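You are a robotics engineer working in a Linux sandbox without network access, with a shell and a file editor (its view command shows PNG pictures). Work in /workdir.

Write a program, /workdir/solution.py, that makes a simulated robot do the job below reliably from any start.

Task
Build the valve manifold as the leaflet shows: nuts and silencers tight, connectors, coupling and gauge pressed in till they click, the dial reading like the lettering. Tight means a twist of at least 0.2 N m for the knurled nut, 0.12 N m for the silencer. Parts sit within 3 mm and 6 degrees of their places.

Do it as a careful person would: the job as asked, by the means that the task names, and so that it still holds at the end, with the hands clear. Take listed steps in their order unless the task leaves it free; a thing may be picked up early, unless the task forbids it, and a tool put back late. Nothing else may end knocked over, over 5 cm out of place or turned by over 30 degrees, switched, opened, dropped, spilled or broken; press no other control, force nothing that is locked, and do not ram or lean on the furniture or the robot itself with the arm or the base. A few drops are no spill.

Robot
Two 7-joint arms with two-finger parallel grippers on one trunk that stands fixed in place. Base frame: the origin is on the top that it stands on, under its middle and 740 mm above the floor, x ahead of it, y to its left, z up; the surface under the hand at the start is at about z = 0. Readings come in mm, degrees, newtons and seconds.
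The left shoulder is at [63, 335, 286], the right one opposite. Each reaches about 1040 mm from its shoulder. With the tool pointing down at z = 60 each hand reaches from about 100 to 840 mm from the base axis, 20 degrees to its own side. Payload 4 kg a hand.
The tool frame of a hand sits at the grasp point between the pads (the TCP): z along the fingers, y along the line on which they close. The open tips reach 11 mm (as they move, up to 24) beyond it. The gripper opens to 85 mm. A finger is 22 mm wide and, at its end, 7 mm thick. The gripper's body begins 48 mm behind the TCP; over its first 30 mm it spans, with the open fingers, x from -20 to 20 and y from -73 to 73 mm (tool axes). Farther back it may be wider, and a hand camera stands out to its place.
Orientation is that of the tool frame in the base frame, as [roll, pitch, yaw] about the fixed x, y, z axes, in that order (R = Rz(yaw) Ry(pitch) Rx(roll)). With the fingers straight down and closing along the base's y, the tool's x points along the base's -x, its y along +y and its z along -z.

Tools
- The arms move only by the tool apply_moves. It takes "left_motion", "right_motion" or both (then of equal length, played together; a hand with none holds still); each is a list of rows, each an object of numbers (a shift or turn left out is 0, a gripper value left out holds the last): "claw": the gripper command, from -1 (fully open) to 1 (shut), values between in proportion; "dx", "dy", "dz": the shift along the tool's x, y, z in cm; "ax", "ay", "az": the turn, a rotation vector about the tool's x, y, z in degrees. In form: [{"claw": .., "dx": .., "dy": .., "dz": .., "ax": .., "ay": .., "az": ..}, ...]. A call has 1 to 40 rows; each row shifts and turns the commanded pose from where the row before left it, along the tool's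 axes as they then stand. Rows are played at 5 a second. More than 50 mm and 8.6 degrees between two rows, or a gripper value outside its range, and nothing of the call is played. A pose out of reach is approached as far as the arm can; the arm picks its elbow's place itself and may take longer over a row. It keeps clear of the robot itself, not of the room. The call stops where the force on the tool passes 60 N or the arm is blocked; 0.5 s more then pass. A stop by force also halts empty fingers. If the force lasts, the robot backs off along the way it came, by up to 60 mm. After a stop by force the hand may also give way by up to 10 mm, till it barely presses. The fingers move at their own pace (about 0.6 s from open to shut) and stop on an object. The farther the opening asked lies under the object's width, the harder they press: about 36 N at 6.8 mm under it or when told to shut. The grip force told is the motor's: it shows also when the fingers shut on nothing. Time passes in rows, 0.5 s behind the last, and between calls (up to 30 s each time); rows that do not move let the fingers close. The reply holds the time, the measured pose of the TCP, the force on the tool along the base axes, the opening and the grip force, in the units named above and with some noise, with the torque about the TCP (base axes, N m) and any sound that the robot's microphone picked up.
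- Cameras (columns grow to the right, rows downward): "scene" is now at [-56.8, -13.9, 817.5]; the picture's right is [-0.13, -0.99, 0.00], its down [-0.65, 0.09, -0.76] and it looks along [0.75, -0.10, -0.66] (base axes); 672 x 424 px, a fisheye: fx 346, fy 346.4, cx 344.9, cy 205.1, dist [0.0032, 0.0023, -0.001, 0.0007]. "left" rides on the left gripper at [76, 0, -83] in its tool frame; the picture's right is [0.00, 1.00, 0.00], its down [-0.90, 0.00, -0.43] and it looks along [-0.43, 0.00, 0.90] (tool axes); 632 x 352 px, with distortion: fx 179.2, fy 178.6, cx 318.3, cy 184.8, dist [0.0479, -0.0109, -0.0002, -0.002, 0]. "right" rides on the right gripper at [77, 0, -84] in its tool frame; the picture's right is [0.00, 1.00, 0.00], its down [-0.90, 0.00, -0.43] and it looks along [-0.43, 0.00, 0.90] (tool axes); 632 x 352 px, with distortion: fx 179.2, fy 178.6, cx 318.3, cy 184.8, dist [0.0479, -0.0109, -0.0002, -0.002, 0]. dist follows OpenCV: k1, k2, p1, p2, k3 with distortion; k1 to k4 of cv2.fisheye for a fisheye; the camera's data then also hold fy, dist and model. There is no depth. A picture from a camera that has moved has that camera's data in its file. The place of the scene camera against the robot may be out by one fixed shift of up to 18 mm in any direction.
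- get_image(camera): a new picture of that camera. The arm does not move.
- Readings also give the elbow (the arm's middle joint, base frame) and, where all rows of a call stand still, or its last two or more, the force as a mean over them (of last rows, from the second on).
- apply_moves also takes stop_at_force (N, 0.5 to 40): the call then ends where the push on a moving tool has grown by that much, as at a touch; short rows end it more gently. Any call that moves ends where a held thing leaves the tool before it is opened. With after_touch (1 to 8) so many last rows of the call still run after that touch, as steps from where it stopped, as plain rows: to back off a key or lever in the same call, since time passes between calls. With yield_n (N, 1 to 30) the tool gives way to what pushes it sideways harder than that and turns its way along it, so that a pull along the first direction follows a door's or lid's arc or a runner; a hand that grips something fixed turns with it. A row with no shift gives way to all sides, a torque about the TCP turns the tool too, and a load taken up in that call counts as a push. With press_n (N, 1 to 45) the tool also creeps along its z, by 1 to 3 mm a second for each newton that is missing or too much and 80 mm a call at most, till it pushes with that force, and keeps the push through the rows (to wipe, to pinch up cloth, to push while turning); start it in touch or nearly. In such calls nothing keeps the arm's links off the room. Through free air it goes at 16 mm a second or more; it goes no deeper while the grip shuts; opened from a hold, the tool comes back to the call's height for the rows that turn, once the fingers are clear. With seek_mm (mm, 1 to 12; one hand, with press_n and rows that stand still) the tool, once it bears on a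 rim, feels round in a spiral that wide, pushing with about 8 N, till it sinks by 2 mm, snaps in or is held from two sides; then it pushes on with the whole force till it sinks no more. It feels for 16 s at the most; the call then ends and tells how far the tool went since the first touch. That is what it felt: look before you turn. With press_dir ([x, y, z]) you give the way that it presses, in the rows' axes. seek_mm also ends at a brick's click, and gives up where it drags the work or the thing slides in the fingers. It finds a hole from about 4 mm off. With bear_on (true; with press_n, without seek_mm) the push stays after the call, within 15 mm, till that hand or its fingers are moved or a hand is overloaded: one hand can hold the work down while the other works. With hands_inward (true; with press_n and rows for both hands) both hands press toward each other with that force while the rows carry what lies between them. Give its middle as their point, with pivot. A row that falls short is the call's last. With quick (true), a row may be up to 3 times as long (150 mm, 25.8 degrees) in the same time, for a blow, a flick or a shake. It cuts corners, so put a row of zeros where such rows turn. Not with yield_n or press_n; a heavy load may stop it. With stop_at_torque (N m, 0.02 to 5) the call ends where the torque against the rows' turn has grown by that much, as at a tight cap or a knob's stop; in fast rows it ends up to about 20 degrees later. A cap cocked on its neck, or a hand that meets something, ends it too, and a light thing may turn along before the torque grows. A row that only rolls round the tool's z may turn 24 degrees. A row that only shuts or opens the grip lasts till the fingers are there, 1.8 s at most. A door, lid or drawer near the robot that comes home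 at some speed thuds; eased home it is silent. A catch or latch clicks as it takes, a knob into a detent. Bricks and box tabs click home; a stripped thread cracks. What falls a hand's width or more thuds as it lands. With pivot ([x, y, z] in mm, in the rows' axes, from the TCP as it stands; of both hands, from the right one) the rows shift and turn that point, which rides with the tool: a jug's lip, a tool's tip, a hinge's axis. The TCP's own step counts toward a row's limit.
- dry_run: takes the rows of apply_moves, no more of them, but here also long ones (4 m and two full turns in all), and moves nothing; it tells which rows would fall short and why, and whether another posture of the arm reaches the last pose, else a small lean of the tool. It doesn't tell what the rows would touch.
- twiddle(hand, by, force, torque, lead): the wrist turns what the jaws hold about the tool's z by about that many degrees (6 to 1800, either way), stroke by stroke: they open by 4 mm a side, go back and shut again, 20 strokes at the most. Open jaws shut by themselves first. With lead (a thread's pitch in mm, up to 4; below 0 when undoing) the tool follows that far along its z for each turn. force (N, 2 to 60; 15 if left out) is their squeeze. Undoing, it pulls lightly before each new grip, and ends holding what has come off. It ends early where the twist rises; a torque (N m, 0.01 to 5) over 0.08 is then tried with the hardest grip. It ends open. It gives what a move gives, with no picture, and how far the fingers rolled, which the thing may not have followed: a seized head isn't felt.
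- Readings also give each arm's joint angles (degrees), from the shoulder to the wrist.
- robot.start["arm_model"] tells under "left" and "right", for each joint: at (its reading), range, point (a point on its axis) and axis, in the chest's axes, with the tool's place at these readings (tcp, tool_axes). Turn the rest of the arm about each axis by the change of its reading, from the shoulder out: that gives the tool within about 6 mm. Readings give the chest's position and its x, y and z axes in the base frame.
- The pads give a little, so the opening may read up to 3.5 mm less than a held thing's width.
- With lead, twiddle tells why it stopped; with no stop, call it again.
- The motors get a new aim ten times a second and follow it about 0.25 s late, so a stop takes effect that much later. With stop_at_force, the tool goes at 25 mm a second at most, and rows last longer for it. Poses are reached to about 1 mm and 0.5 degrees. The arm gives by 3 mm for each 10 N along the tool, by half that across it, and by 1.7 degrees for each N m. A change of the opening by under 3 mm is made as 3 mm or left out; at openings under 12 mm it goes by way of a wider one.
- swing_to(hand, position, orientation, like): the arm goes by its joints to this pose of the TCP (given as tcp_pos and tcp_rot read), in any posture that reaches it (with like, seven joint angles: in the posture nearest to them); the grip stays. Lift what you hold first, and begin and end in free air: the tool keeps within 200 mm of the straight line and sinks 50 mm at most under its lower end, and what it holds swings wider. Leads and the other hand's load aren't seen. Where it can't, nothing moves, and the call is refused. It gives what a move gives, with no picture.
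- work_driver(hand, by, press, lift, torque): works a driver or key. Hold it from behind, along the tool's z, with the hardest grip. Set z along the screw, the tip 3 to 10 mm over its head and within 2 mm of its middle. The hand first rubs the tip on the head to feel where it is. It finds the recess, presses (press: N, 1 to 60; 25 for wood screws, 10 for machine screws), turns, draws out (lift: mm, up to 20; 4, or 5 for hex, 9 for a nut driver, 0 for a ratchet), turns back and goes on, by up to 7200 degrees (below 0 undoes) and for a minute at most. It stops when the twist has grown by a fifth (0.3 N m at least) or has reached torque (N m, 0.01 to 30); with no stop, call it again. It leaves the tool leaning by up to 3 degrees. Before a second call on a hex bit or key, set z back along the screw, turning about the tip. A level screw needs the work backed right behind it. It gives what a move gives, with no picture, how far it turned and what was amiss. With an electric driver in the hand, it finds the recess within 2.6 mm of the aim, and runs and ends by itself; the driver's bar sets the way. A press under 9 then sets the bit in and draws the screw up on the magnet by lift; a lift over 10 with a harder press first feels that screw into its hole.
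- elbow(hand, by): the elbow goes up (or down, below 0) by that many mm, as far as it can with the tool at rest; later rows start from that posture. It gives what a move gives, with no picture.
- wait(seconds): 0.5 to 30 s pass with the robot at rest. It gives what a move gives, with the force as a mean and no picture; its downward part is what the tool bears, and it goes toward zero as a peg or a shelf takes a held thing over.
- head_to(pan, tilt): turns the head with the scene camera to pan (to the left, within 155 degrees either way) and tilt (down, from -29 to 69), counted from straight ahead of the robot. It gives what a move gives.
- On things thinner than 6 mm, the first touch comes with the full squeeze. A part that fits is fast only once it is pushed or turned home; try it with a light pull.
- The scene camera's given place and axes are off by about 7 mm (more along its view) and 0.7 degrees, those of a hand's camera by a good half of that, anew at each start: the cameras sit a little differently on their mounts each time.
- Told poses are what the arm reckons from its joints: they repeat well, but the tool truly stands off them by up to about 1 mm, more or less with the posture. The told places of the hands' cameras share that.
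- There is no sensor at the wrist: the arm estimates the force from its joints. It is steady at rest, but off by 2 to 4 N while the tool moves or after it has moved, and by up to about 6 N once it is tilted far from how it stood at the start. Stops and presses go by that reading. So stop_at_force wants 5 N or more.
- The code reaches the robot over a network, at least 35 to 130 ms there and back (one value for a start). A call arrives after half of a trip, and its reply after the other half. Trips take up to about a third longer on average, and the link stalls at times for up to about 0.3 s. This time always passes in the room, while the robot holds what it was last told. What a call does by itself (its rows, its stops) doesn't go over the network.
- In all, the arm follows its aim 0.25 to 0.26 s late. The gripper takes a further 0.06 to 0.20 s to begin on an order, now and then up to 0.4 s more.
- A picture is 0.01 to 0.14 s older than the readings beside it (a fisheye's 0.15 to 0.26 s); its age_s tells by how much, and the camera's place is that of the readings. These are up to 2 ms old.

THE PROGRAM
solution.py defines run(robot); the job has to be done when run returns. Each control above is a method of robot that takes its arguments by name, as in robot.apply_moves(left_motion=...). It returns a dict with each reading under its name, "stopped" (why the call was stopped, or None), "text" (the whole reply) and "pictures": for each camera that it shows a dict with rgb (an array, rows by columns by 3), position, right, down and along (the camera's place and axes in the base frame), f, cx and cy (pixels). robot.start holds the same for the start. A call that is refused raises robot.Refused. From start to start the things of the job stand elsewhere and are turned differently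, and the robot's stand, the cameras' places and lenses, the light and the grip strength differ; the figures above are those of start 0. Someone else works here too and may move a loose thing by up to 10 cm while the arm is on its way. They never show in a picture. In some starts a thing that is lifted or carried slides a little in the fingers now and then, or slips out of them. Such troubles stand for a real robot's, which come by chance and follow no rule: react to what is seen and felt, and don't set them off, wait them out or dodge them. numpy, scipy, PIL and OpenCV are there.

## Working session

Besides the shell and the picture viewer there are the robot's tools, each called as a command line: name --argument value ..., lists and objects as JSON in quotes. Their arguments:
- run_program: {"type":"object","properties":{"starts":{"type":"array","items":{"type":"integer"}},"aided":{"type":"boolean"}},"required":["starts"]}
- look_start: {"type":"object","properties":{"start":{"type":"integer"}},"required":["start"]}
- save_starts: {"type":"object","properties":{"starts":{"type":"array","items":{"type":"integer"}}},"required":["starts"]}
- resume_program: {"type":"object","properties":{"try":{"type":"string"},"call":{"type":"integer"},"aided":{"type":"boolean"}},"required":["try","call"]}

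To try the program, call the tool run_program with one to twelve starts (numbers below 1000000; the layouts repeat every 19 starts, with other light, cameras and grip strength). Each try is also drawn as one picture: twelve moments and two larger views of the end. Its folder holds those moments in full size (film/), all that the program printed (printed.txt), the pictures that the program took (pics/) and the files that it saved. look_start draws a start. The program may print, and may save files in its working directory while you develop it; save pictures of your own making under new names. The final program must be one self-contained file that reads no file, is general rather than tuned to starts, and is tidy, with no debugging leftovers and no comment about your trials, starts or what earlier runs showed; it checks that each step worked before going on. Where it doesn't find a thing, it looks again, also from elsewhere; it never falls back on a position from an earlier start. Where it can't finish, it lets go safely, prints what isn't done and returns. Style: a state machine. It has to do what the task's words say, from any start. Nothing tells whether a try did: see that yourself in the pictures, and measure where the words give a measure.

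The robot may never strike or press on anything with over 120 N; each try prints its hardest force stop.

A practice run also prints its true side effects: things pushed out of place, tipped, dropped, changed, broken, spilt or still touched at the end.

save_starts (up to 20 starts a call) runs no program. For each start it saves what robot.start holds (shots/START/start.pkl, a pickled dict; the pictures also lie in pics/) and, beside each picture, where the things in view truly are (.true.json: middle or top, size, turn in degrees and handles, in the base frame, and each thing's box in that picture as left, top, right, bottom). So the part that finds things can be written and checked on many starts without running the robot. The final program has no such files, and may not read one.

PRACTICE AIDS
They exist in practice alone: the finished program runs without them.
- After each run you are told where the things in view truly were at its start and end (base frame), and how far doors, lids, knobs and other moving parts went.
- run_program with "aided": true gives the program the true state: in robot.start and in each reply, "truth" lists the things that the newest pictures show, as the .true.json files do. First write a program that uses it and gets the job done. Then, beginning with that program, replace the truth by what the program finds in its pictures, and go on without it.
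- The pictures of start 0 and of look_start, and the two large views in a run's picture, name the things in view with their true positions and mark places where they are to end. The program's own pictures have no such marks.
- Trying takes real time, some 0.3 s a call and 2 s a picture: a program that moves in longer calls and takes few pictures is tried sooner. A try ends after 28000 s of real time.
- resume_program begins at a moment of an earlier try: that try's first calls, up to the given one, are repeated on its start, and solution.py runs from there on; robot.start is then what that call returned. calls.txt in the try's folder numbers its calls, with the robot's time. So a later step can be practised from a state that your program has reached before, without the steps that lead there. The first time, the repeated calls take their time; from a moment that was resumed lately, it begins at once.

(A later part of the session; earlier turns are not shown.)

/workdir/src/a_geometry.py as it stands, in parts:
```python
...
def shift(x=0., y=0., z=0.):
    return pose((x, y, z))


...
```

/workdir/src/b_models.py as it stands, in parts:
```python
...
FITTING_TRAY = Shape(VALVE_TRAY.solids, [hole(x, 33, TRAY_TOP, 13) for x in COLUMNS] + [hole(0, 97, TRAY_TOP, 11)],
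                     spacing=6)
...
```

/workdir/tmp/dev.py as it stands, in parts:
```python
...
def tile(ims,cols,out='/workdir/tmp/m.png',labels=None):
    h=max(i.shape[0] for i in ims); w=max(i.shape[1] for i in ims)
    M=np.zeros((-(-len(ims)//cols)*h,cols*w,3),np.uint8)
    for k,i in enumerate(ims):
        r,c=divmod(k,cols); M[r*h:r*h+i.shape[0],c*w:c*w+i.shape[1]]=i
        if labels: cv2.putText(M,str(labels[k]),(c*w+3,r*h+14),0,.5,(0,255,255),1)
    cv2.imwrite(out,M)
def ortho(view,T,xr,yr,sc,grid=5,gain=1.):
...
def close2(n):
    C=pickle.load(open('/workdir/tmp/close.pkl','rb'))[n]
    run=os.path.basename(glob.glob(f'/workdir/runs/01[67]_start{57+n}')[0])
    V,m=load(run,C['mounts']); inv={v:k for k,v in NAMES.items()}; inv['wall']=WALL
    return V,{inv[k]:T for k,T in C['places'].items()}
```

View /workdir/tmp/m.png

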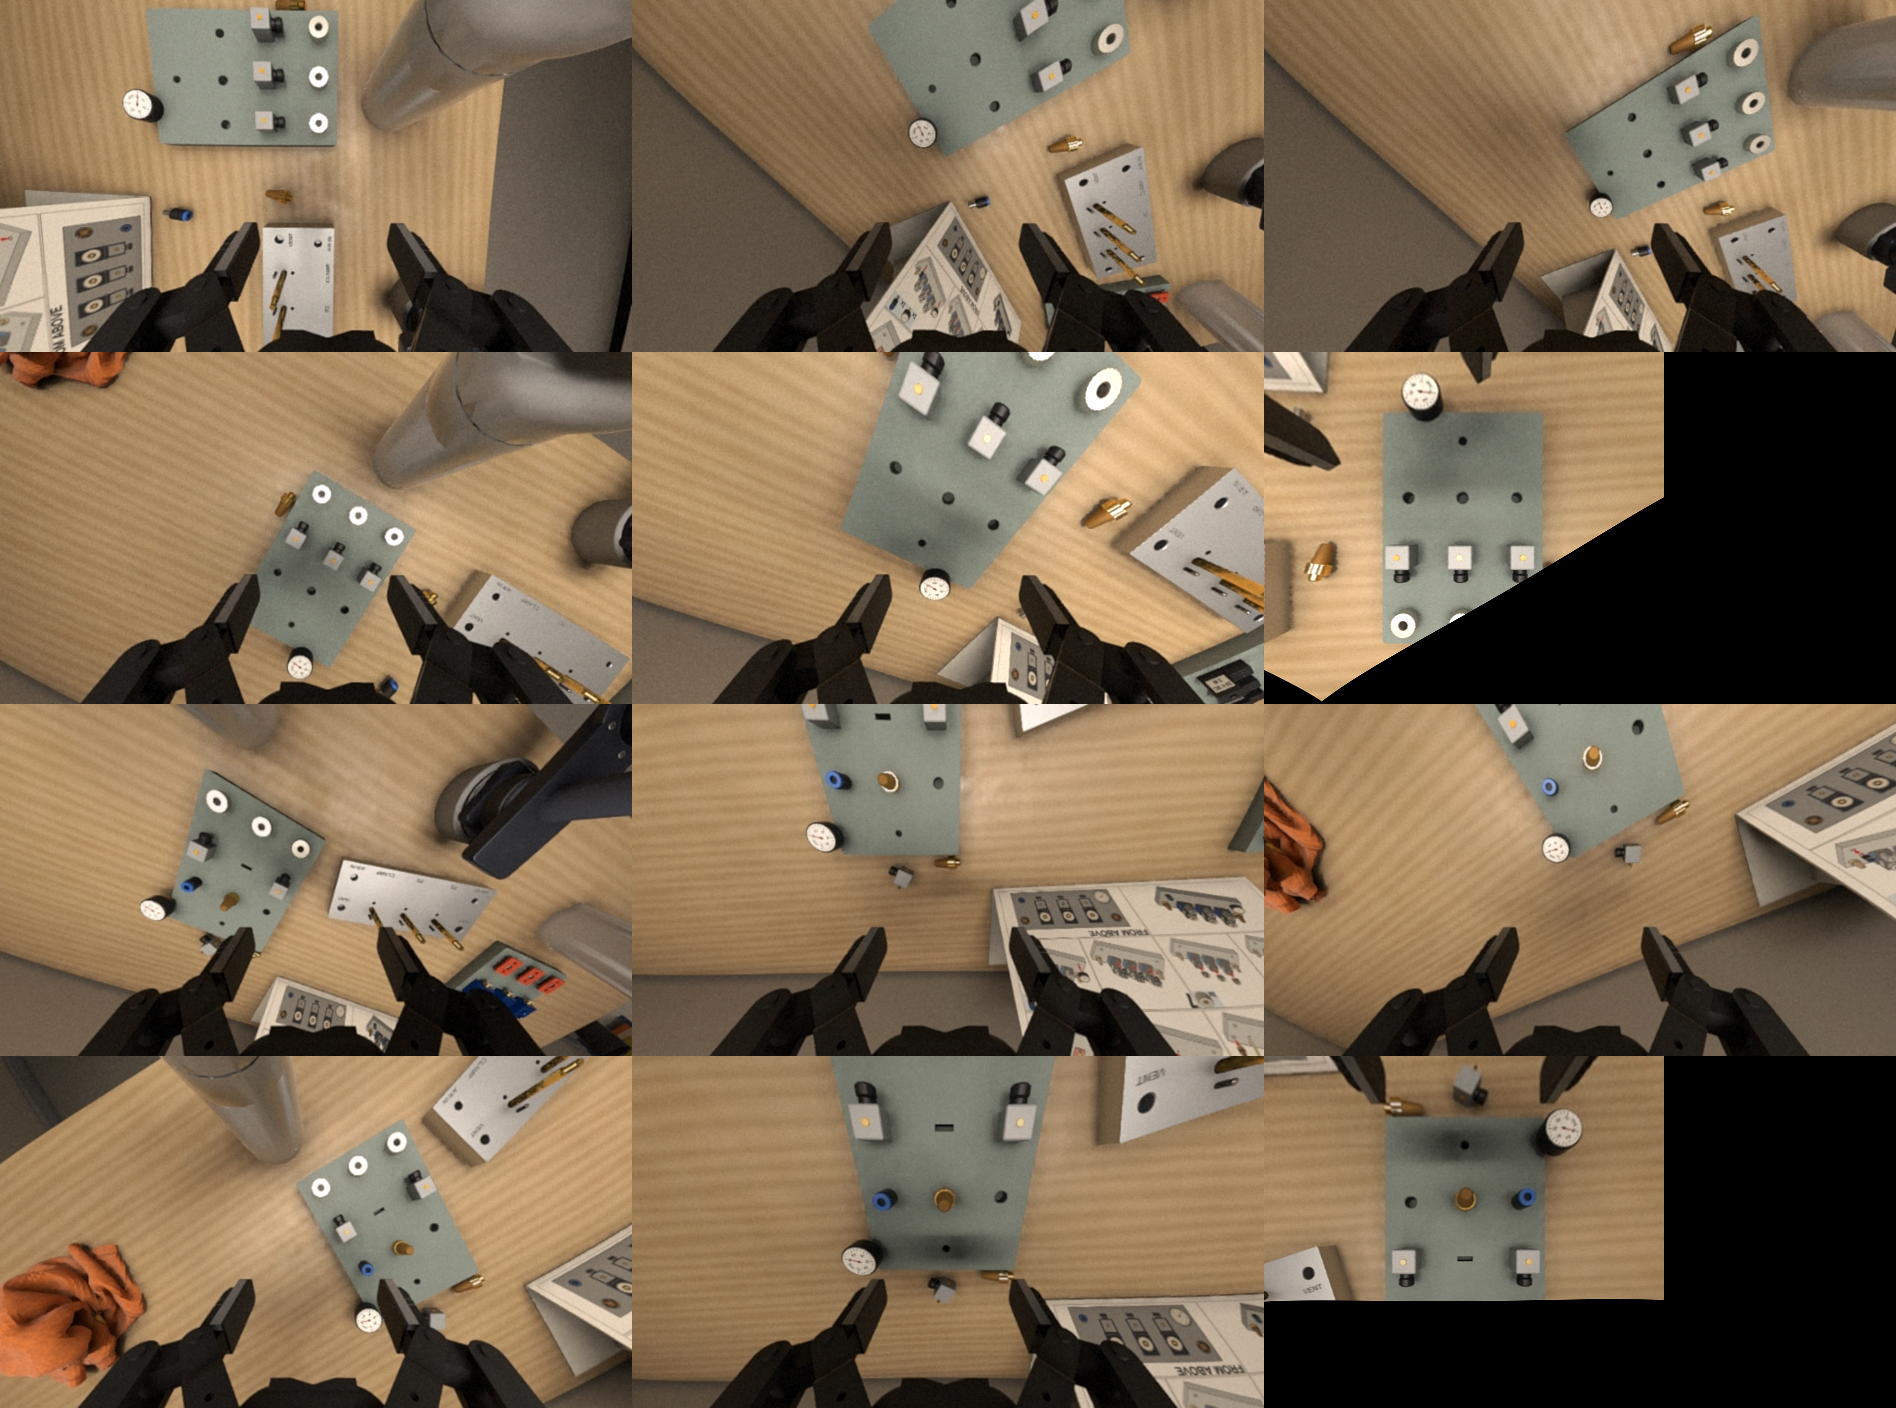

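```bash
cd /workdir; cat src/e7.py src/e8.py src/e9.py src/e10.py
```

```text
def run(robot):
    try: main(robot)
    finally: save()
def main(robot):
    rig = Rig(robot); rig.mounts.update({k: np.array(v) for k, v in M16.items()})
    A = flat_pose(306, 339, -108) @ shift(0, 24); B = flat_pose(297, -324, -86) @ shift(.5, 41.8)
    S = {'plate': flat_pose(235.5, 35.8, -106.55)}; built = []
    PARK = {'left': moved(down(70), (130, 540, 360)), 'right': moved(down(110), (200, -560, 360))}
    def fetch(h, name, shape, T, G, width):
        o = 'left' if h == 'right' else 'right'; s = 1 if h == 'right' else -1
        go(rig, h, moved(T @ G, (0, 0, 150))); rig.grip(h, width + 22)
        rig.move(h, T @ G @ shift(z=-45), settle=True)
        v = snap(rig, h, name + ' pre'); f = Fit(shape, T, (3, 3, .5, 1, 1, 3)); refine([f], [v])
        print(name, 'fit', offset(T, f.pose), round(f.match, 2)); T = flat_pose(*f.pose[:2, 3], heading(f.pose) if name in ('seal', 'body', 'coil', 'conn') else heading(T), T[2, 3])
        rig.move(h, T @ G, step=15, settle=True); G = inverse(T) @ rig.tool(h); rig.grip(h, 0); print(' grip', st(rig, h))
        rig.move(h, moved(rig.aims[h], (0, 0, 30)), step=10); rig.move(h, moved(rig.aims[h], (0, 0, 120)), settle=True)
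        v = snap(rig, h, name + ' held'); f = Fit(shape, inverse(G), (2, 2, 2, 3, 3, 3), h); refine([f], [v]); print(' in hand', offset(inverse(G), f.pose), round(f.match, 2), f.spread)
        c = vec(300, -s * 40, 270)
        go(rig, o, aimcam(c + (0, 0, -30), 170, -s * 90, 85, 0))
        for yaw, pitch in ((170 * s, 0), (s * 90, 60)):
            go(rig, h, moved(down(yaw, pitch), c)); rig.play(h, [STILL]); snap(rig, o, name + ' shown')
        go(rig, o, PARK[o])
        return G
    def above(h, name, shape, seat, G, lift):
        go(rig, h, moved(S['plate'] @ seat @ G, (0, 0, lift + 80)))
        rig.move(h, moved(S['plate'] @ seat @ G, (0, 0, lift + 8)), settle=True)
        v = snap(rig, h, name + ' over'); f = Fit(PLATE, S['plate'], (2, 2, .3, .1, .1, 1)); g = Fit(shape, inverse(G), (2, 2, 2, 3, 3, 3), h)
        refine([f, g], [v], [(s, S['plate'] @ T) for s, T in built]); print(' plate', desc(f.pose), round(f.match, 2), 'in hand', offset(inverse(G), g.pose), round(g.match, 2)); S['plate'] = f.pose
        goal = f.pose @ seat @ G
        rig.move(h, moved(goal, (0, 0, lift + 3)), settle=True)
        return goal
    def leave(h, name, shape, seat, width):
        rig.grip(h, width + 12); rig.move(h, moved(rig.aims[h], (0, 0, 70)), step=20, settle=True)
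        v = snap(rig, h, name + ' left'); f = Fit(PLATE, S['plate'], (2, 2, .3, .1, .1, 1)); g = Fit(shape, S['plate'] @ seat, (2, 2, 3, 3, 3, 3))
        refine([f, g], [v], [(s, S['plate'] @ T) for s, T in built]); print(' after', desc(f.pose), offset(f.pose @ seat, g.pose), round(g.match, 2))
        built.append((shape, seat)); rig.move(h, moved(rig.aims[h], (0, 0, 80)))
    def lower(h, goal, dz, force=8, step=5):
        rig.move(h, moved(goal, (0, 0, dz)), step=step, stop_at_force=force); print(' lower', rig.tool(h)[:3, 3] - goal[:3, 3], st(rig, h))
    def press(h, goal, n, rows=5):
        rig.play(h, [STILL] * rows, press_n=n); rig.aims[h] = rig.tool(h); print(' press', n, rig.tool(h)[:3, 3] - goal[:3, 3], st(rig, h))
    go(rig, 'right', PARK['right'])
    h = 'left'
    for name, shape, T, G, w, z, lift, dz in (('seal', SEAL, A @ shift(61, -98.5, 29), mkhold(2, 32, 2, -90, 25, -8), 32, 26, 71, 2.5), ('body', BODY, A @ shift(61, -18.5, 22), mkhold(11, 32, 4, -90, 8), 32, 30, 67, -2), ('coil', COIL, A @ shift(61, 89.5, 22), mkhold(16, 30, 6, -90), 30, 52, 45, -2)):
        G = fetch(h, name, shape, T, G, w); seat = shift(0, 22, z)
        goal = above(h, name, shape, seat, G, lift); lower(h, goal, dz); leave(h, name, shape, seat, w)
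    G = fetch(h, 'nut', NUT, B @ shift(-61, -105, 22), mkhold(6, 25, 4, -90, 0), 25); seat = shift(0, 22, 84)
    goal = above(h, 'nut', NUT, seat, G, 13); lower(h, goal, -2, 6, 3); snap(rig, h, 'nut on')
    for k in range(3):
        r = rig.call('twiddle', hand=h, by=1800, force=15, lead=1.25, torque=.3); print(' twiddle', rig.tool(h)[:3, 3] - goal[:3, 3], st(rig, h), rig.joints(h)); rig.aims[h] = rig.tool(h)
        if r['stopped']: break
    leave(h, 'nut', NUT, seat, 25); go(rig, h, PARK[h]); h = 'right'
    for name, shape, T, G, w, seat, lift in (('conn', CONNECTOR, B @ shift(-61, -32, 22), mkhold(13, 24, 7, -90), 24, shift(0, -13.5, 64), 9), ('gauge', GAUGE, B @ shift(0, 99, 22), mkhold(10, 40, 7, -90), 40, shift(-105, -30, 26), 22), ('coupling', COUPLING, B @ shift(60, 33, 22), mkhold(10, 18, 6, -90), 18, shift(105, -30, 26), 14)):
        G = fetch(h, name, shape, T, G, w)
        goal = above(h, name, shape, seat, G, lift); lower(h, goal, -2, 6, 3)
        for n in (8, 14, 20, 28): press(h, goal, n)
        leave(h, name, shape, seat, w)
    c = S['plate'][:3, 3] + (0, 0, 50)
    for yaw, pitch in ((170, 30), (90, 35), (-20, 35)):
        go(rig, h, aimcam(c, 230, yaw, pitch)); rig.play(h, [STILL]); snap(rig, h, 'end')

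def run(robot):
    try: main(robot)
    finally: save()
def main(robot):
    rig = Rig(robot); rig.mounts.update({k: np.array(v) for k, v in M16.items()})
    A = flat_pose(306, 339, -108) @ shift(0, 24); B = flat_pose(297, -324, -86) @ shift(.5, 41.8)
    S = {'plate': flat_pose(235, 35.7, -106.55)}; built = [(SEAL, shift(0, 22, 28)), (BODY, shift(0, 22, 32)), (COIL, shift(0, 22, 54))]
    PARK = {'left': moved(down(70), (130, 540, 360)), 'right': moved(down(110), (200, -560, 360))}
    def fetch(h, name, shape, T, G, width):
        o = 'left' if h == 'right' else 'right'; s = 1 if h == 'right' else -1
        go(rig, h, moved(T @ G, (0, 0, 150))); rig.grip(h, width + 22)
        rig.move(h, T @ G @ shift(z=-45), settle=True)
        v = snap(rig, h, name + ' pre'); f = Fit(shape, T, (3, 3, .5, 1, 1, 3)); refine([f], [v])
        print(name, 'fit', offset(T, f.pose), round(f.match, 2)); T = flat_pose(*f.pose[:2, 3], heading(f.pose) if name in ('seal', 'body', 'coil', 'conn') else heading(T), T[2, 3])
        rig.move(h, T @ G, step=15, settle=True); G = inverse(T) @ rig.tool(h); rig.grip(h, 0); print(' grip', st(rig, h))
        rig.move(h, moved(rig.aims[h], (0, 0, 30)), step=10); rig.move(h, moved(rig.aims[h], (0, 0, 120)), settle=True)
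        v = snap(rig, h, name + ' held'); f = Fit(shape, inverse(G), (2, 2, 2, 3, 3, 3), h); refine([f], [v]); print(' in hand', offset(inverse(G), f.pose), round(f.match, 2), f.spread)
        c = vec(300, -s * 40, 270)
        try:
            go(rig, o, aimcam(c + (0, 0, -30), 150, -s * 90, 85, 0))
            for yaw, pitch in ((170 * s, 0), (120 * s, 0), (s * 90, 30)):
                go(rig, h, moved(down(yaw, pitch), c)); rig.play(h, [STILL]); snap(rig, o, name + ' shown')
        except robot.Refused as e: print('refused', e)
        go(rig, o, PARK[o])
        return G
    def above(h, name, shape, seat, G, lift):
        go(rig, h, moved(S['plate'] @ seat @ G, (0, 0, lift + 80)))
        rig.move(h, moved(S['plate'] @ seat @ G, (0, 0, lift + 8)), settle=True)
        v = snap(rig, h, name + ' over'); f = Fit(PLATE, S['plate'], (2, 2, .3, .1, .1, 1)); g = Fit(shape, inverse(G), (2, 2, 2, 3, 3, 3), h)
        refine([f, g], [v], [(s, S['plate'] @ T) for s, T in built]); print(' plate', desc(f.pose), round(f.match, 2), 'in hand', offset(inverse(G), g.pose), round(g.match, 2)); S['plate'] = f.pose
        goal = f.pose @ seat @ G
        rig.move(h, moved(goal, (0, 0, lift + 3)), settle=True)
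        return goal
    def leave(h, name, shape, seat, width):
        rig.grip(h, width + 12); rig.move(h, moved(rig.aims[h], (0, 0, 70)), step=20, settle=True)
        v = snap(rig, h, name + ' left'); f = Fit(PLATE, S['plate'], (2, 2, .3, .1, .1, 1)); g = Fit(shape, S['plate'] @ seat, (2, 2, 3, 3, 3, 3))
        refine([f, g], [v], [(s, S['plate'] @ T) for s, T in built]); print(' after', desc(f.pose), offset(f.pose @ seat, g.pose), round(g.match, 2))
        built.append((shape, seat)); rig.move(h, moved(rig.aims[h], (0, 0, 80)))
    def lower(h, goal, dz, force=8, step=5):
        rig.move(h, moved(goal, (0, 0, dz)), step=step, stop_at_force=force); print(' lower', rig.tool(h)[:3, 3] - goal[:3, 3], st(rig, h))
    def press(h, goal, n, rows=5):
        rig.play(h, [STILL] * rows, press_n=n); rig.aims[h] = rig.tool(h); print(' press', n, rig.tool(h)[:3, 3] - goal[:3, 3], st(rig, h))
    h = 'left'; print(st(rig, h))
    G = mkhold(6, 25, 4, -90, 0); seat = shift(0, 22, 86)
    goal = above(h, 'nut', NUT, seat, G, 13); lower(h, goal, -2, 6, 3); snap(rig, h, 'nut on')
    for k in range(3):
        r = rig.call('twiddle', hand=h, by=1800, force=15, lead=1.25, torque=.3); print(' twiddle', rig.tool(h)[:3, 3] - goal[:3, 3], st(rig, h), rig.joints(h)); rig.aims[h] = rig.tool(h)
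        if r['stopped']: break
    leave(h, 'nut', NUT, seat, 25); go(rig, h, PARK[h]); h = 'right'
    for name, shape, T, G, w, seat, lift in (('conn', CONNECTOR, B @ shift(-61, -32, 22), mkhold(13, 24, 7, -90), 24, shift(0, -14, 66), 9), ('gauge', GAUGE, B @ shift(0, 99, 22), mkhold(10, 40, 7, -90), 40, shift(-105, -30, 28), 14), ('coupling', COUPLING, B @ shift(60, 33, 22), mkhold(10, 18, 6, -90), 18, shift(105, -30, 28), 14)):
        G = fetch(h, name, shape, T, G, w)
        goal = above(h, name, shape, seat, G, lift); lower(h, goal, -2, 6, 3)
        for n in (8, 14, 20, 28): press(h, goal, n)
        leave(h, name, shape, seat, w)
    c = S['plate'][:3, 3] + (0, 0, 50)
    for yaw, pitch in ((170, 30), (90, 35), (120, 35)):
        go(rig, h, aimcam(c, 230, yaw, pitch)); rig.play(h, [STILL]); snap(rig, h, 'end')

def run(robot):
    try: main(robot)
    finally: save()
def main(robot):
    rig = Rig(robot); rig.mounts.update({k: np.array(v) for k, v in M16.items()})
    A = flat_pose(306, 339, -108) @ shift(0, 24); B = flat_pose(297, -324, -86) @ shift(.5, 41.8)
    S = {'plate': flat_pose(235, 35.7, -106.55)}; built = [(SEAL, shift(0, 22, 28)), (BODY, shift(0, 22, 32)), (COIL, shift(0, 22, 54))]
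    PARK = {'left': moved(down(70), (130, 540, 360)), 'right': moved(down(110), (200, -560, 360))}
    def fetch(h, name, shape, T, G, width):
        o = 'left' if h == 'right' else 'right'; s = 1 if h == 'right' else -1
        go(rig, h, moved(T @ G, (0, 0, 150))); rig.grip(h, width + 22)
        rig.move(h, T @ G @ shift(z=-45), settle=True)
        v = snap(rig, h, name + ' pre'); f = Fit(shape, T, (3, 3, .5, 1, 1, 3)); refine([f], [v])
        print(name, 'fit', offset(T, f.pose), round(f.match, 2)); T = flat_pose(*f.pose[:2, 3], heading(f.pose) if name in ('seal', 'body', 'coil', 'conn') else heading(T), T[2, 3])
        rig.move(h, T @ G, step=15, settle=True); G = inverse(T) @ rig.tool(h); rig.grip(h, 0); print(' grip', st(rig, h))
        rig.move(h, moved(rig.aims[h], (0, 0, 30)), step=10); rig.move(h, moved(rig.aims[h], (0, 0, 120)), settle=True)
        v = snap(rig, h, name + ' held'); f = Fit(shape, inverse(G), (2, 2, 2, 3, 3, 3), h); refine([f], [v]); print(' in hand', offset(inverse(G), f.pose), round(f.match, 2), f.spread)
        try:
            go(rig, o, aimcam(vec(300, 30, 255), 190, -120, 88, 8))
            for yaw in (180, 130):
                go(rig, h, moved(down(yaw, 0), (300, 30, 285))); rig.play(h, [STILL]); snap(rig, o, name + ' shown')
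            go(rig, h, moved(down(170, 0), (300, -100, 285)))
        except robot.Refused as e: print('refused', e)
        go(rig, o, moved(down(20), (130, 540, 360)))
        return G
    def above(h, name, shape, seat, G, lift):
        go(rig, h, moved(S['plate'] @ seat @ G, (0, 0, lift + 80)))
        rig.move(h, moved(S['plate'] @ seat @ G, (0, 0, lift + 8)), settle=True)
        v = snap(rig, h, name + ' over'); f = Fit(PLATE, S['plate'], (2, 2, .3, .1, .1, 1)); g = Fit(shape, inverse(G), (2, 2, 2, 3, 3, 3), h)
        refine([f, g], [v], [(s, S['plate'] @ T) for s, T in built]); print(' plate', desc(f.pose), round(f.match, 2), 'in hand', offset(inverse(G), g.pose), round(g.match, 2)); S['plate'] = f.pose
        goal = f.pose @ seat @ G
        rig.move(h, moved(goal, (0, 0, lift + 3)), settle=True)
        return goal
    def leave(h, name, shape, seat, width):
        rig.grip(h, width + 12); rig.move(h, moved(rig.aims[h], (0, 0, 70)), step=20, settle=True)
        v = snap(rig, h, name + ' left'); f = Fit(PLATE, S['plate'], (2, 2, .3, .1, .1, 1)); g = Fit(shape, S['plate'] @ seat, (2, 2, 3, 3, 3, 3))
        refine([f, g], [v], [(s, S['plate'] @ T) for s, T in built]); print(' after', desc(f.pose), offset(f.pose @ seat, g.pose), round(g.match, 2))
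        built.append((shape, seat)); rig.move(h, moved(rig.aims[h], (0, 0, 80)))
    def lower(h, goal, dz, force=8, step=5):
        rig.move(h, moved(goal, (0, 0, dz)), step=step, stop_at_force=force); print(' lower', rig.tool(h)[:3, 3] - goal[:3, 3], st(rig, h))
    def press(h, goal, n, rows=5):
        rig.play(h, [STILL] * rows, press_n=n); rig.aims[h] = rig.tool(h); print(' press', n, rig.tool(h)[:3, 3] - goal[:3, 3], st(rig, h))
    h = 'left'; print(st(rig, h), rig.joints(h)); z0 = rig.tool(h)[2, 3]; t0 = rig.readings['time']
    def tq(): return rig.readings[h + '_wrist_torque']
    rig.play(h, [{'claw': claw(33)}] + [{'az': -24}] * 4); print('back', st(rig, h), rig.joints(h))
    for k in range(10):
        r = rig.play(h, [{'claw': claw(22)}] + [{'az': 24}] * 7 + [STILL, {'claw': claw(33)}] + [{'az': -24}] * 7 + [{'dz': .035}], stop_at_torque=.12)
        if k in (0, 1, 9) or r['stopped']: print('stroke', k, st(rig, h), tq(), rig.joints(h))
        if r['stopped']: break
    snap(rig, h, 'run down')
    for k in range(6):
        r = rig.call('twiddle', hand=h, by=150, force=15, lead=.75, torque=.3); print(' twiddle', st(rig, h), rig.joints(h)[6])
        if r['stopped']: break
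        rig.play(h, [{'az': -150 / 7}] * 7)
    rig.play(h, [{'az': -20}] * 3 + [{'claw': 1}, STILL, STILL]); a0 = rig.joints(h)[6]; out = []
    for k in range(14):
        r = rig.play(h, [{'az': 2}, STILL, STILL]); out.append((round(rig.joints(h)[6] - a0, 1), tq()[2], r['text'].split('heard:')[1][:12] if 'heard:' in r['text'] else ''))
    print(out)
    rig.play(h, [{'claw': claw(36)}]); rig.aims[h] = rig.tool(h)
    leave(h, 'nut', NUT, shift(0, 22, 86), 25); go(rig, h, moved(down(20), (130, 540, 360))); h = 'right'
    for name, shape, T, G, w, seat, lift, off in (('conn', CONNECTOR, B @ shift(-61, -32, 22), mkhold(13, 24, 7, -90), 24, shift(0, -14, 66), 9, (1.5, -1.2)), ('gauge', GAUGE, B @ shift(0, 97, 22), mkhold(16, 40, 7, -90), 40, shift(-105, -30, 28), 14, (2, 1.5)), ('coupling', COUPLING, B @ shift(61, 32, 22), mkhold(10, 18, 6, -90), 18, shift(105, -30, 28), 12, (-2, 2))):
        G = fetch(h, name, shape, T, G, w)
        goal = above(h, name, shape, seat, G, lift); rig.move(h, moved(goal, (*off, lift + 3)), settle=True); lower(h, moved(goal, (*off, 0)), -2, 6, 3)
        r = rig.play(h, [STILL] * 3, press_n=28, seek_mm=4); rig.aims[h] = rig.tool(h); print(' seek', rig.tool(h)[:3, 3] - goal[:3, 3], st(rig, h), r['stopped'], [k for k in r if k not in robot.start])
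        press(h, goal, 32)
        leave(h, name, shape, seat, w)

def run(robot):
    try: main(robot)
    finally: save()
def main(robot):
    rig = Rig(robot); rig.mounts.update({k: np.array(v) for k, v in M16.items()})
    A = flat_pose(306, 339, -108) @ shift(0, 24); B = flat_pose(297, -324, -86) @ shift(.5, 41.8)
    S = {'plate': flat_pose(235, 35.7, -106.55)}; built = [(SEAL, shift(0, 22, 28)), (BODY, shift(0, 22, 32)), (COIL, shift(0, 22, 54))]
    PARK = {'left': moved(down(70), (130, 540, 360)), 'right': moved(down(110), (200, -560, 360))}
    def fetch(h, name, shape, T, G, width):
        o = 'left' if h == 'right' else 'right'; s = 1 if h == 'right' else -1
        go(rig, h, moved(T @ G, (0, 0, 150))); rig.grip(h, width + 22)
        rig.move(h, T @ G @ shift(z=-45), settle=True)
        v = snap(rig, h, name + ' pre'); f = Fit(shape, T, (3, 3, .5, 1, 1, 3)); refine([f], [v])
        print(name, 'fit', offset(T, f.pose), round(f.match, 2)); T = flat_pose(*f.pose[:2, 3], heading(f.pose) if name in ('seal', 'body', 'coil', 'conn') else heading(T), T[2, 3])
        rig.move(h, T @ G, step=15, settle=True); G = inverse(T) @ rig.tool(h); rig.grip(h, 0); print(' grip', st(rig, h))
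        rig.move(h, moved(rig.aims[h], (0, 0, 30)), step=10); rig.move(h, moved(rig.aims[h], (0, 0, 120)), settle=True)
        v = snap(rig, h, name + ' held'); f = Fit(shape, inverse(G), (2, 2, 2, 3, 3, 3), h); refine([f], [v]); print(' in hand', offset(inverse(G), f.pose), round(f.match, 2), f.spread)
        try:
            go(rig, o, aimcam(vec(300, 30, 255), 190, -120, 88, 8))
            for yaw in (180, 130):
                go(rig, h, moved(down(yaw, 0), (300, 30, 285))); rig.play(h, [STILL]); snap(rig, o, name + ' shown')
            go(rig, h, moved(down(170, 0), (300, -100, 285)))
        except robot.Refused as e: print('refused', e)
        go(rig, o, moved(down(20), (130, 540, 360)))
        return G
    def above(h, name, shape, seat, G, lift):
        go(rig, h, moved(S['plate'] @ seat @ G, (0, 0, lift + 80)))
        rig.move(h, moved(S['plate'] @ seat @ G, (0, 0, lift + 8)), settle=True)
        v = snap(rig, h, name + ' over'); f = Fit(PLATE, S['plate'], (2, 2, .3, .1, .1, 1)); g = Fit(shape, inverse(G), (2, 2, 2, 3, 3, 3), h)
        refine([f, g], [v], [(s, S['plate'] @ T) for s, T in built]); print(' plate', desc(f.pose), round(f.match, 2), 'in hand', offset(inverse(G), g.pose), round(g.match, 2)); S['plate'] = f.pose
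        goal = f.pose @ seat @ G
        rig.move(h, moved(goal, (0, 0, lift + 3)), settle=True)
        return goal
    def leave(h, name, shape, seat, width):
        rig.grip(h, width + 12); rig.move(h, moved(rig.aims[h], (0, 0, 70)), step=20, settle=True)
        v = snap(rig, h, name + ' left'); f = Fit(PLATE, S['plate'], (2, 2, .3, .1, .1, 1)); g = Fit(shape, S['plate'] @ seat, (2, 2, 3, 3, 3, 3))
        refine([f, g], [v], [(s, S['plate'] @ T) for s, T in built]); print(' after', desc(f.pose), offset(f.pose @ seat, g.pose), round(g.match, 2))
        built.append((shape, seat)); rig.move(h, moved(rig.aims[h], (0, 0, 80)))
    def lower(h, goal, dz, force=8, step=5):
        rig.move(h, moved(goal, (0, 0, dz)), step=step, stop_at_force=force); print(' lower', rig.tool(h)[:3, 3] - goal[:3, 3], st(rig, h))
    def press(h, goal, n, rows=5):
        rig.play(h, [STILL] * rows, press_n=n); rig.aims[h] = rig.tool(h); print(' press', n, rig.tool(h)[:3, 3] - goal[:3, 3], st(rig, h))
    h = 'left'; print(st(rig, h), rig.joints(h)); seat = shift(0, 22, 86)
    def height():
        v = snap(rig, h, 'nut'); f = Fit(PLATE, S['plate'], (2, 2, .3, .1, .1, 1)); g = Fit(NUT, pose(np.r_[(S['plate'] @ seat)[:2, 3], rig.tool(h)[2, 3] - 27]), (.3, .3, 3, .5, .5, 1))
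        refine([f, g], [v], [(s, S['plate'] @ T) for s, T in built]); return f'z {g.pose[2, 3]:.2f} m {g.match:.2f}'
    print(height())
    rig.play(h, [{'claw': claw(33)}] + [{'az': -12}] * 4); print('back', st(rig, h), rig.joints(h))
    for k in range(18):
        r = rig.play(h, [{'claw': claw(22)}] + [{'az': 24}] * 4 + [STILL, {'claw': claw(33)}] + [{'az': -24}] * 4 + [{'dz': .02}])
        if k % 6 == 5 or r['stopped']: print('stroke', k, st(rig, h), rig.joints(h), height())
        if r['stopped']: break
    for k in range(16):
        r = rig.call('twiddle', hand=h, by=90, force=15, lead=.75, torque=.3); print(' twiddle', st(rig, h), rig.joints(h)[[2, 6]])
        rolled = r['fingers rolled']; rig.play(h, [{'az': -rolled / 4}] * 4)
        if r['stopped']: break
    print(height())
    for t in (.3, .45, .7, 1, 1.5):
        r = rig.call('twiddle', hand=h, by=90, force=15, lead=.75, torque=t); print(' twiddle', t, st(rig, h), rig.joints(h)[[2, 6]])
        rolled = r['fingers rolled']; rig.play(h, [{'az': -rolled / 4}] * 4)
    print(height())
```

```bash
cd /workdir; ls runs/013_start16 runs/012_start16; cut -c1-230 runs/013_start16/printed.txt | head -90
```

```text
runs/012_start16:
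calls.txt
film
film.png
pics
printed.txt
shots.pkl
solution.py

runs/013_start16:
calls.txt
film
film.png
pics
printed.txt
shots.pkl
solution.py
t168.7 p[257.1, 28.8, 116.3] F[1.7, 1.4, 2.8] w24.9 g38.0 st:None taken [ 55.1  23.1  -1.9 118.9   1.3  37.8 -41.5]
z 92.84 m 0.75
back t170.9 p[256.0, 29.2, 116.0] F[-0.9, 1.3, 0.2] w33.2 g0.1 st:None  [ 64.9  23.   10.7 119.2  -6.8  38.2 -81. ]
stroke 5 t195.4 p[256.0, 29.0, 115.8] F[0.3, 1.5, 0.7] w33.2 g0.0 st:None  [ 65.   23.1  11.  119.2  -7.3  38.3 -80.6] z 91.04 m 0.86
stroke 11 t219.8 p[255.7, 29.4, 113.9] F[-0.9, 1.7, 0.1] w33.2 g0.1 st:None  [ 64.6  23.2  10.4 119.5  -6.8  37.6 -81.3] z 89.63 m 0.88
stroke 17 t244.8 p[255.7, 29.6, 112.7] F[-0.4, 0.9, 0.5] w33.2 g0.1 st:None  [ 64.6  23.3  10.3 119.6  -6.8  37.4 -81. ] z 87.35 m 0.81
 twiddle t252.4 p[256.5, 29.3, 112.5] F[0.5, 1.1, 1.6] w38.1 g0.0 st:None fingers rolled: 90.0 | strokes: 2 [-14.7  -7.6]
 twiddle t261.9 p[256.9, 28.9, 111.9] F[-0.2, 1.8, 0.6] w38.1 g0.0 st:None fingers rolled: 90.0 | strokes: 2 [11.   9.2]
 twiddle t271.3 p[257.0, 28.8, 112.1] F[-0.3, 1.6, 0.2] w38.1 g0.0 st:None fingers rolled: 90.0 | strokes: 2 [31.2 23.1]
 twiddle t280.6 p[256.7, 29.0, 111.8] F[0.2, 0.4, 0.8] w38.1 g0.2 st:None fingers rolled: 90.0 | strokes: 2 [32.3 23.1]
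 twiddle t290.0 p[257.0, 28.7, 111.8] F[0.3, 0.4, 0.1] w38.1 g0.0 st:None fingers rolled: 90.0 | strokes: 2 [31.1 23.4]
 twiddle t299.3 p[256.6, 28.7, 111.8] F[0.5, 1.3, 0.8] w38.1 g0.0 st:None fingers rolled: 90.0 | strokes: 2 [32.8 24. ]
 twiddle t313.1 p[256.9, 28.9, 111.8] F[0.1, 1.4, 0.4] w38.1 g0.0 st:the twist at the wrist rose to the torque asked for fingers rolled: 11.0 | strokes: 2 [ 71.5 -17.1]
z 85.49 m 0.72
 twiddle 0.3 t326.5 p[257.1, 29.0, 111.8] F[-0.2, 1.0, 0.6] w40.0 g0.0 st:the twist at the wrist rose to the torque asked for fingers rolled: 12.0 | strokes: 2 [ 68.8 -15.1]
 twiddle 0.45 t339.9 p[257.0, 29.0, 111.7] F[-1.1, 0.7, 1.8] w40.0 g0.0 st:the twist at the wrist rose to the torque asked for fingers rolled: 11.0 | strokes: 2 [ 65.1 -11.2]
 twiddle 0.7 t357.4 p[256.5, 29.0, 111.2] F[-0.2, 1.1, -0.4] w39.6 g0.0 st:None fingers rolled: 90.0 | strokes: 2 [ 36.4 -12.4]
 twiddle 1 t367.4 p[256.6, 29.1, 111.8] F[0.5, 0.7, 0.2] w40.7 g0.1 st:None fingers rolled: 90.0 | strokes: 2 [ 33.  -14.9]
 twiddle 1.5 t383.2 p[255.9, 29.2, 111.3] F[-0.3, 0.2, 0.3] w40.7 g0.1 st:None fingers rolled: 90.0 | strokes: 2 [ 28.8 -19.2]
z 85.13 m 0.95
```

```bash
cd /workdir; cat > tmp/u1.py <<'EOF'
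exec(open('/workdir/tmp/dev.py').read())
ims=[];lab=[]
for n in (1,7,5,10,13,17):
    V,P=close2(n)
    W=[v for v in V if v.tag in('Bc',)]
    if not W: continue
    ims+=[ortho(W[-1],P[FITTING_TRAY]@shift(z=22),(-80,80),(-50,115),4,10)];lab.append(n)
tile(ims,3,labels=lab)
EOF
python tmp/u1.py
```

```text
(no output)
```

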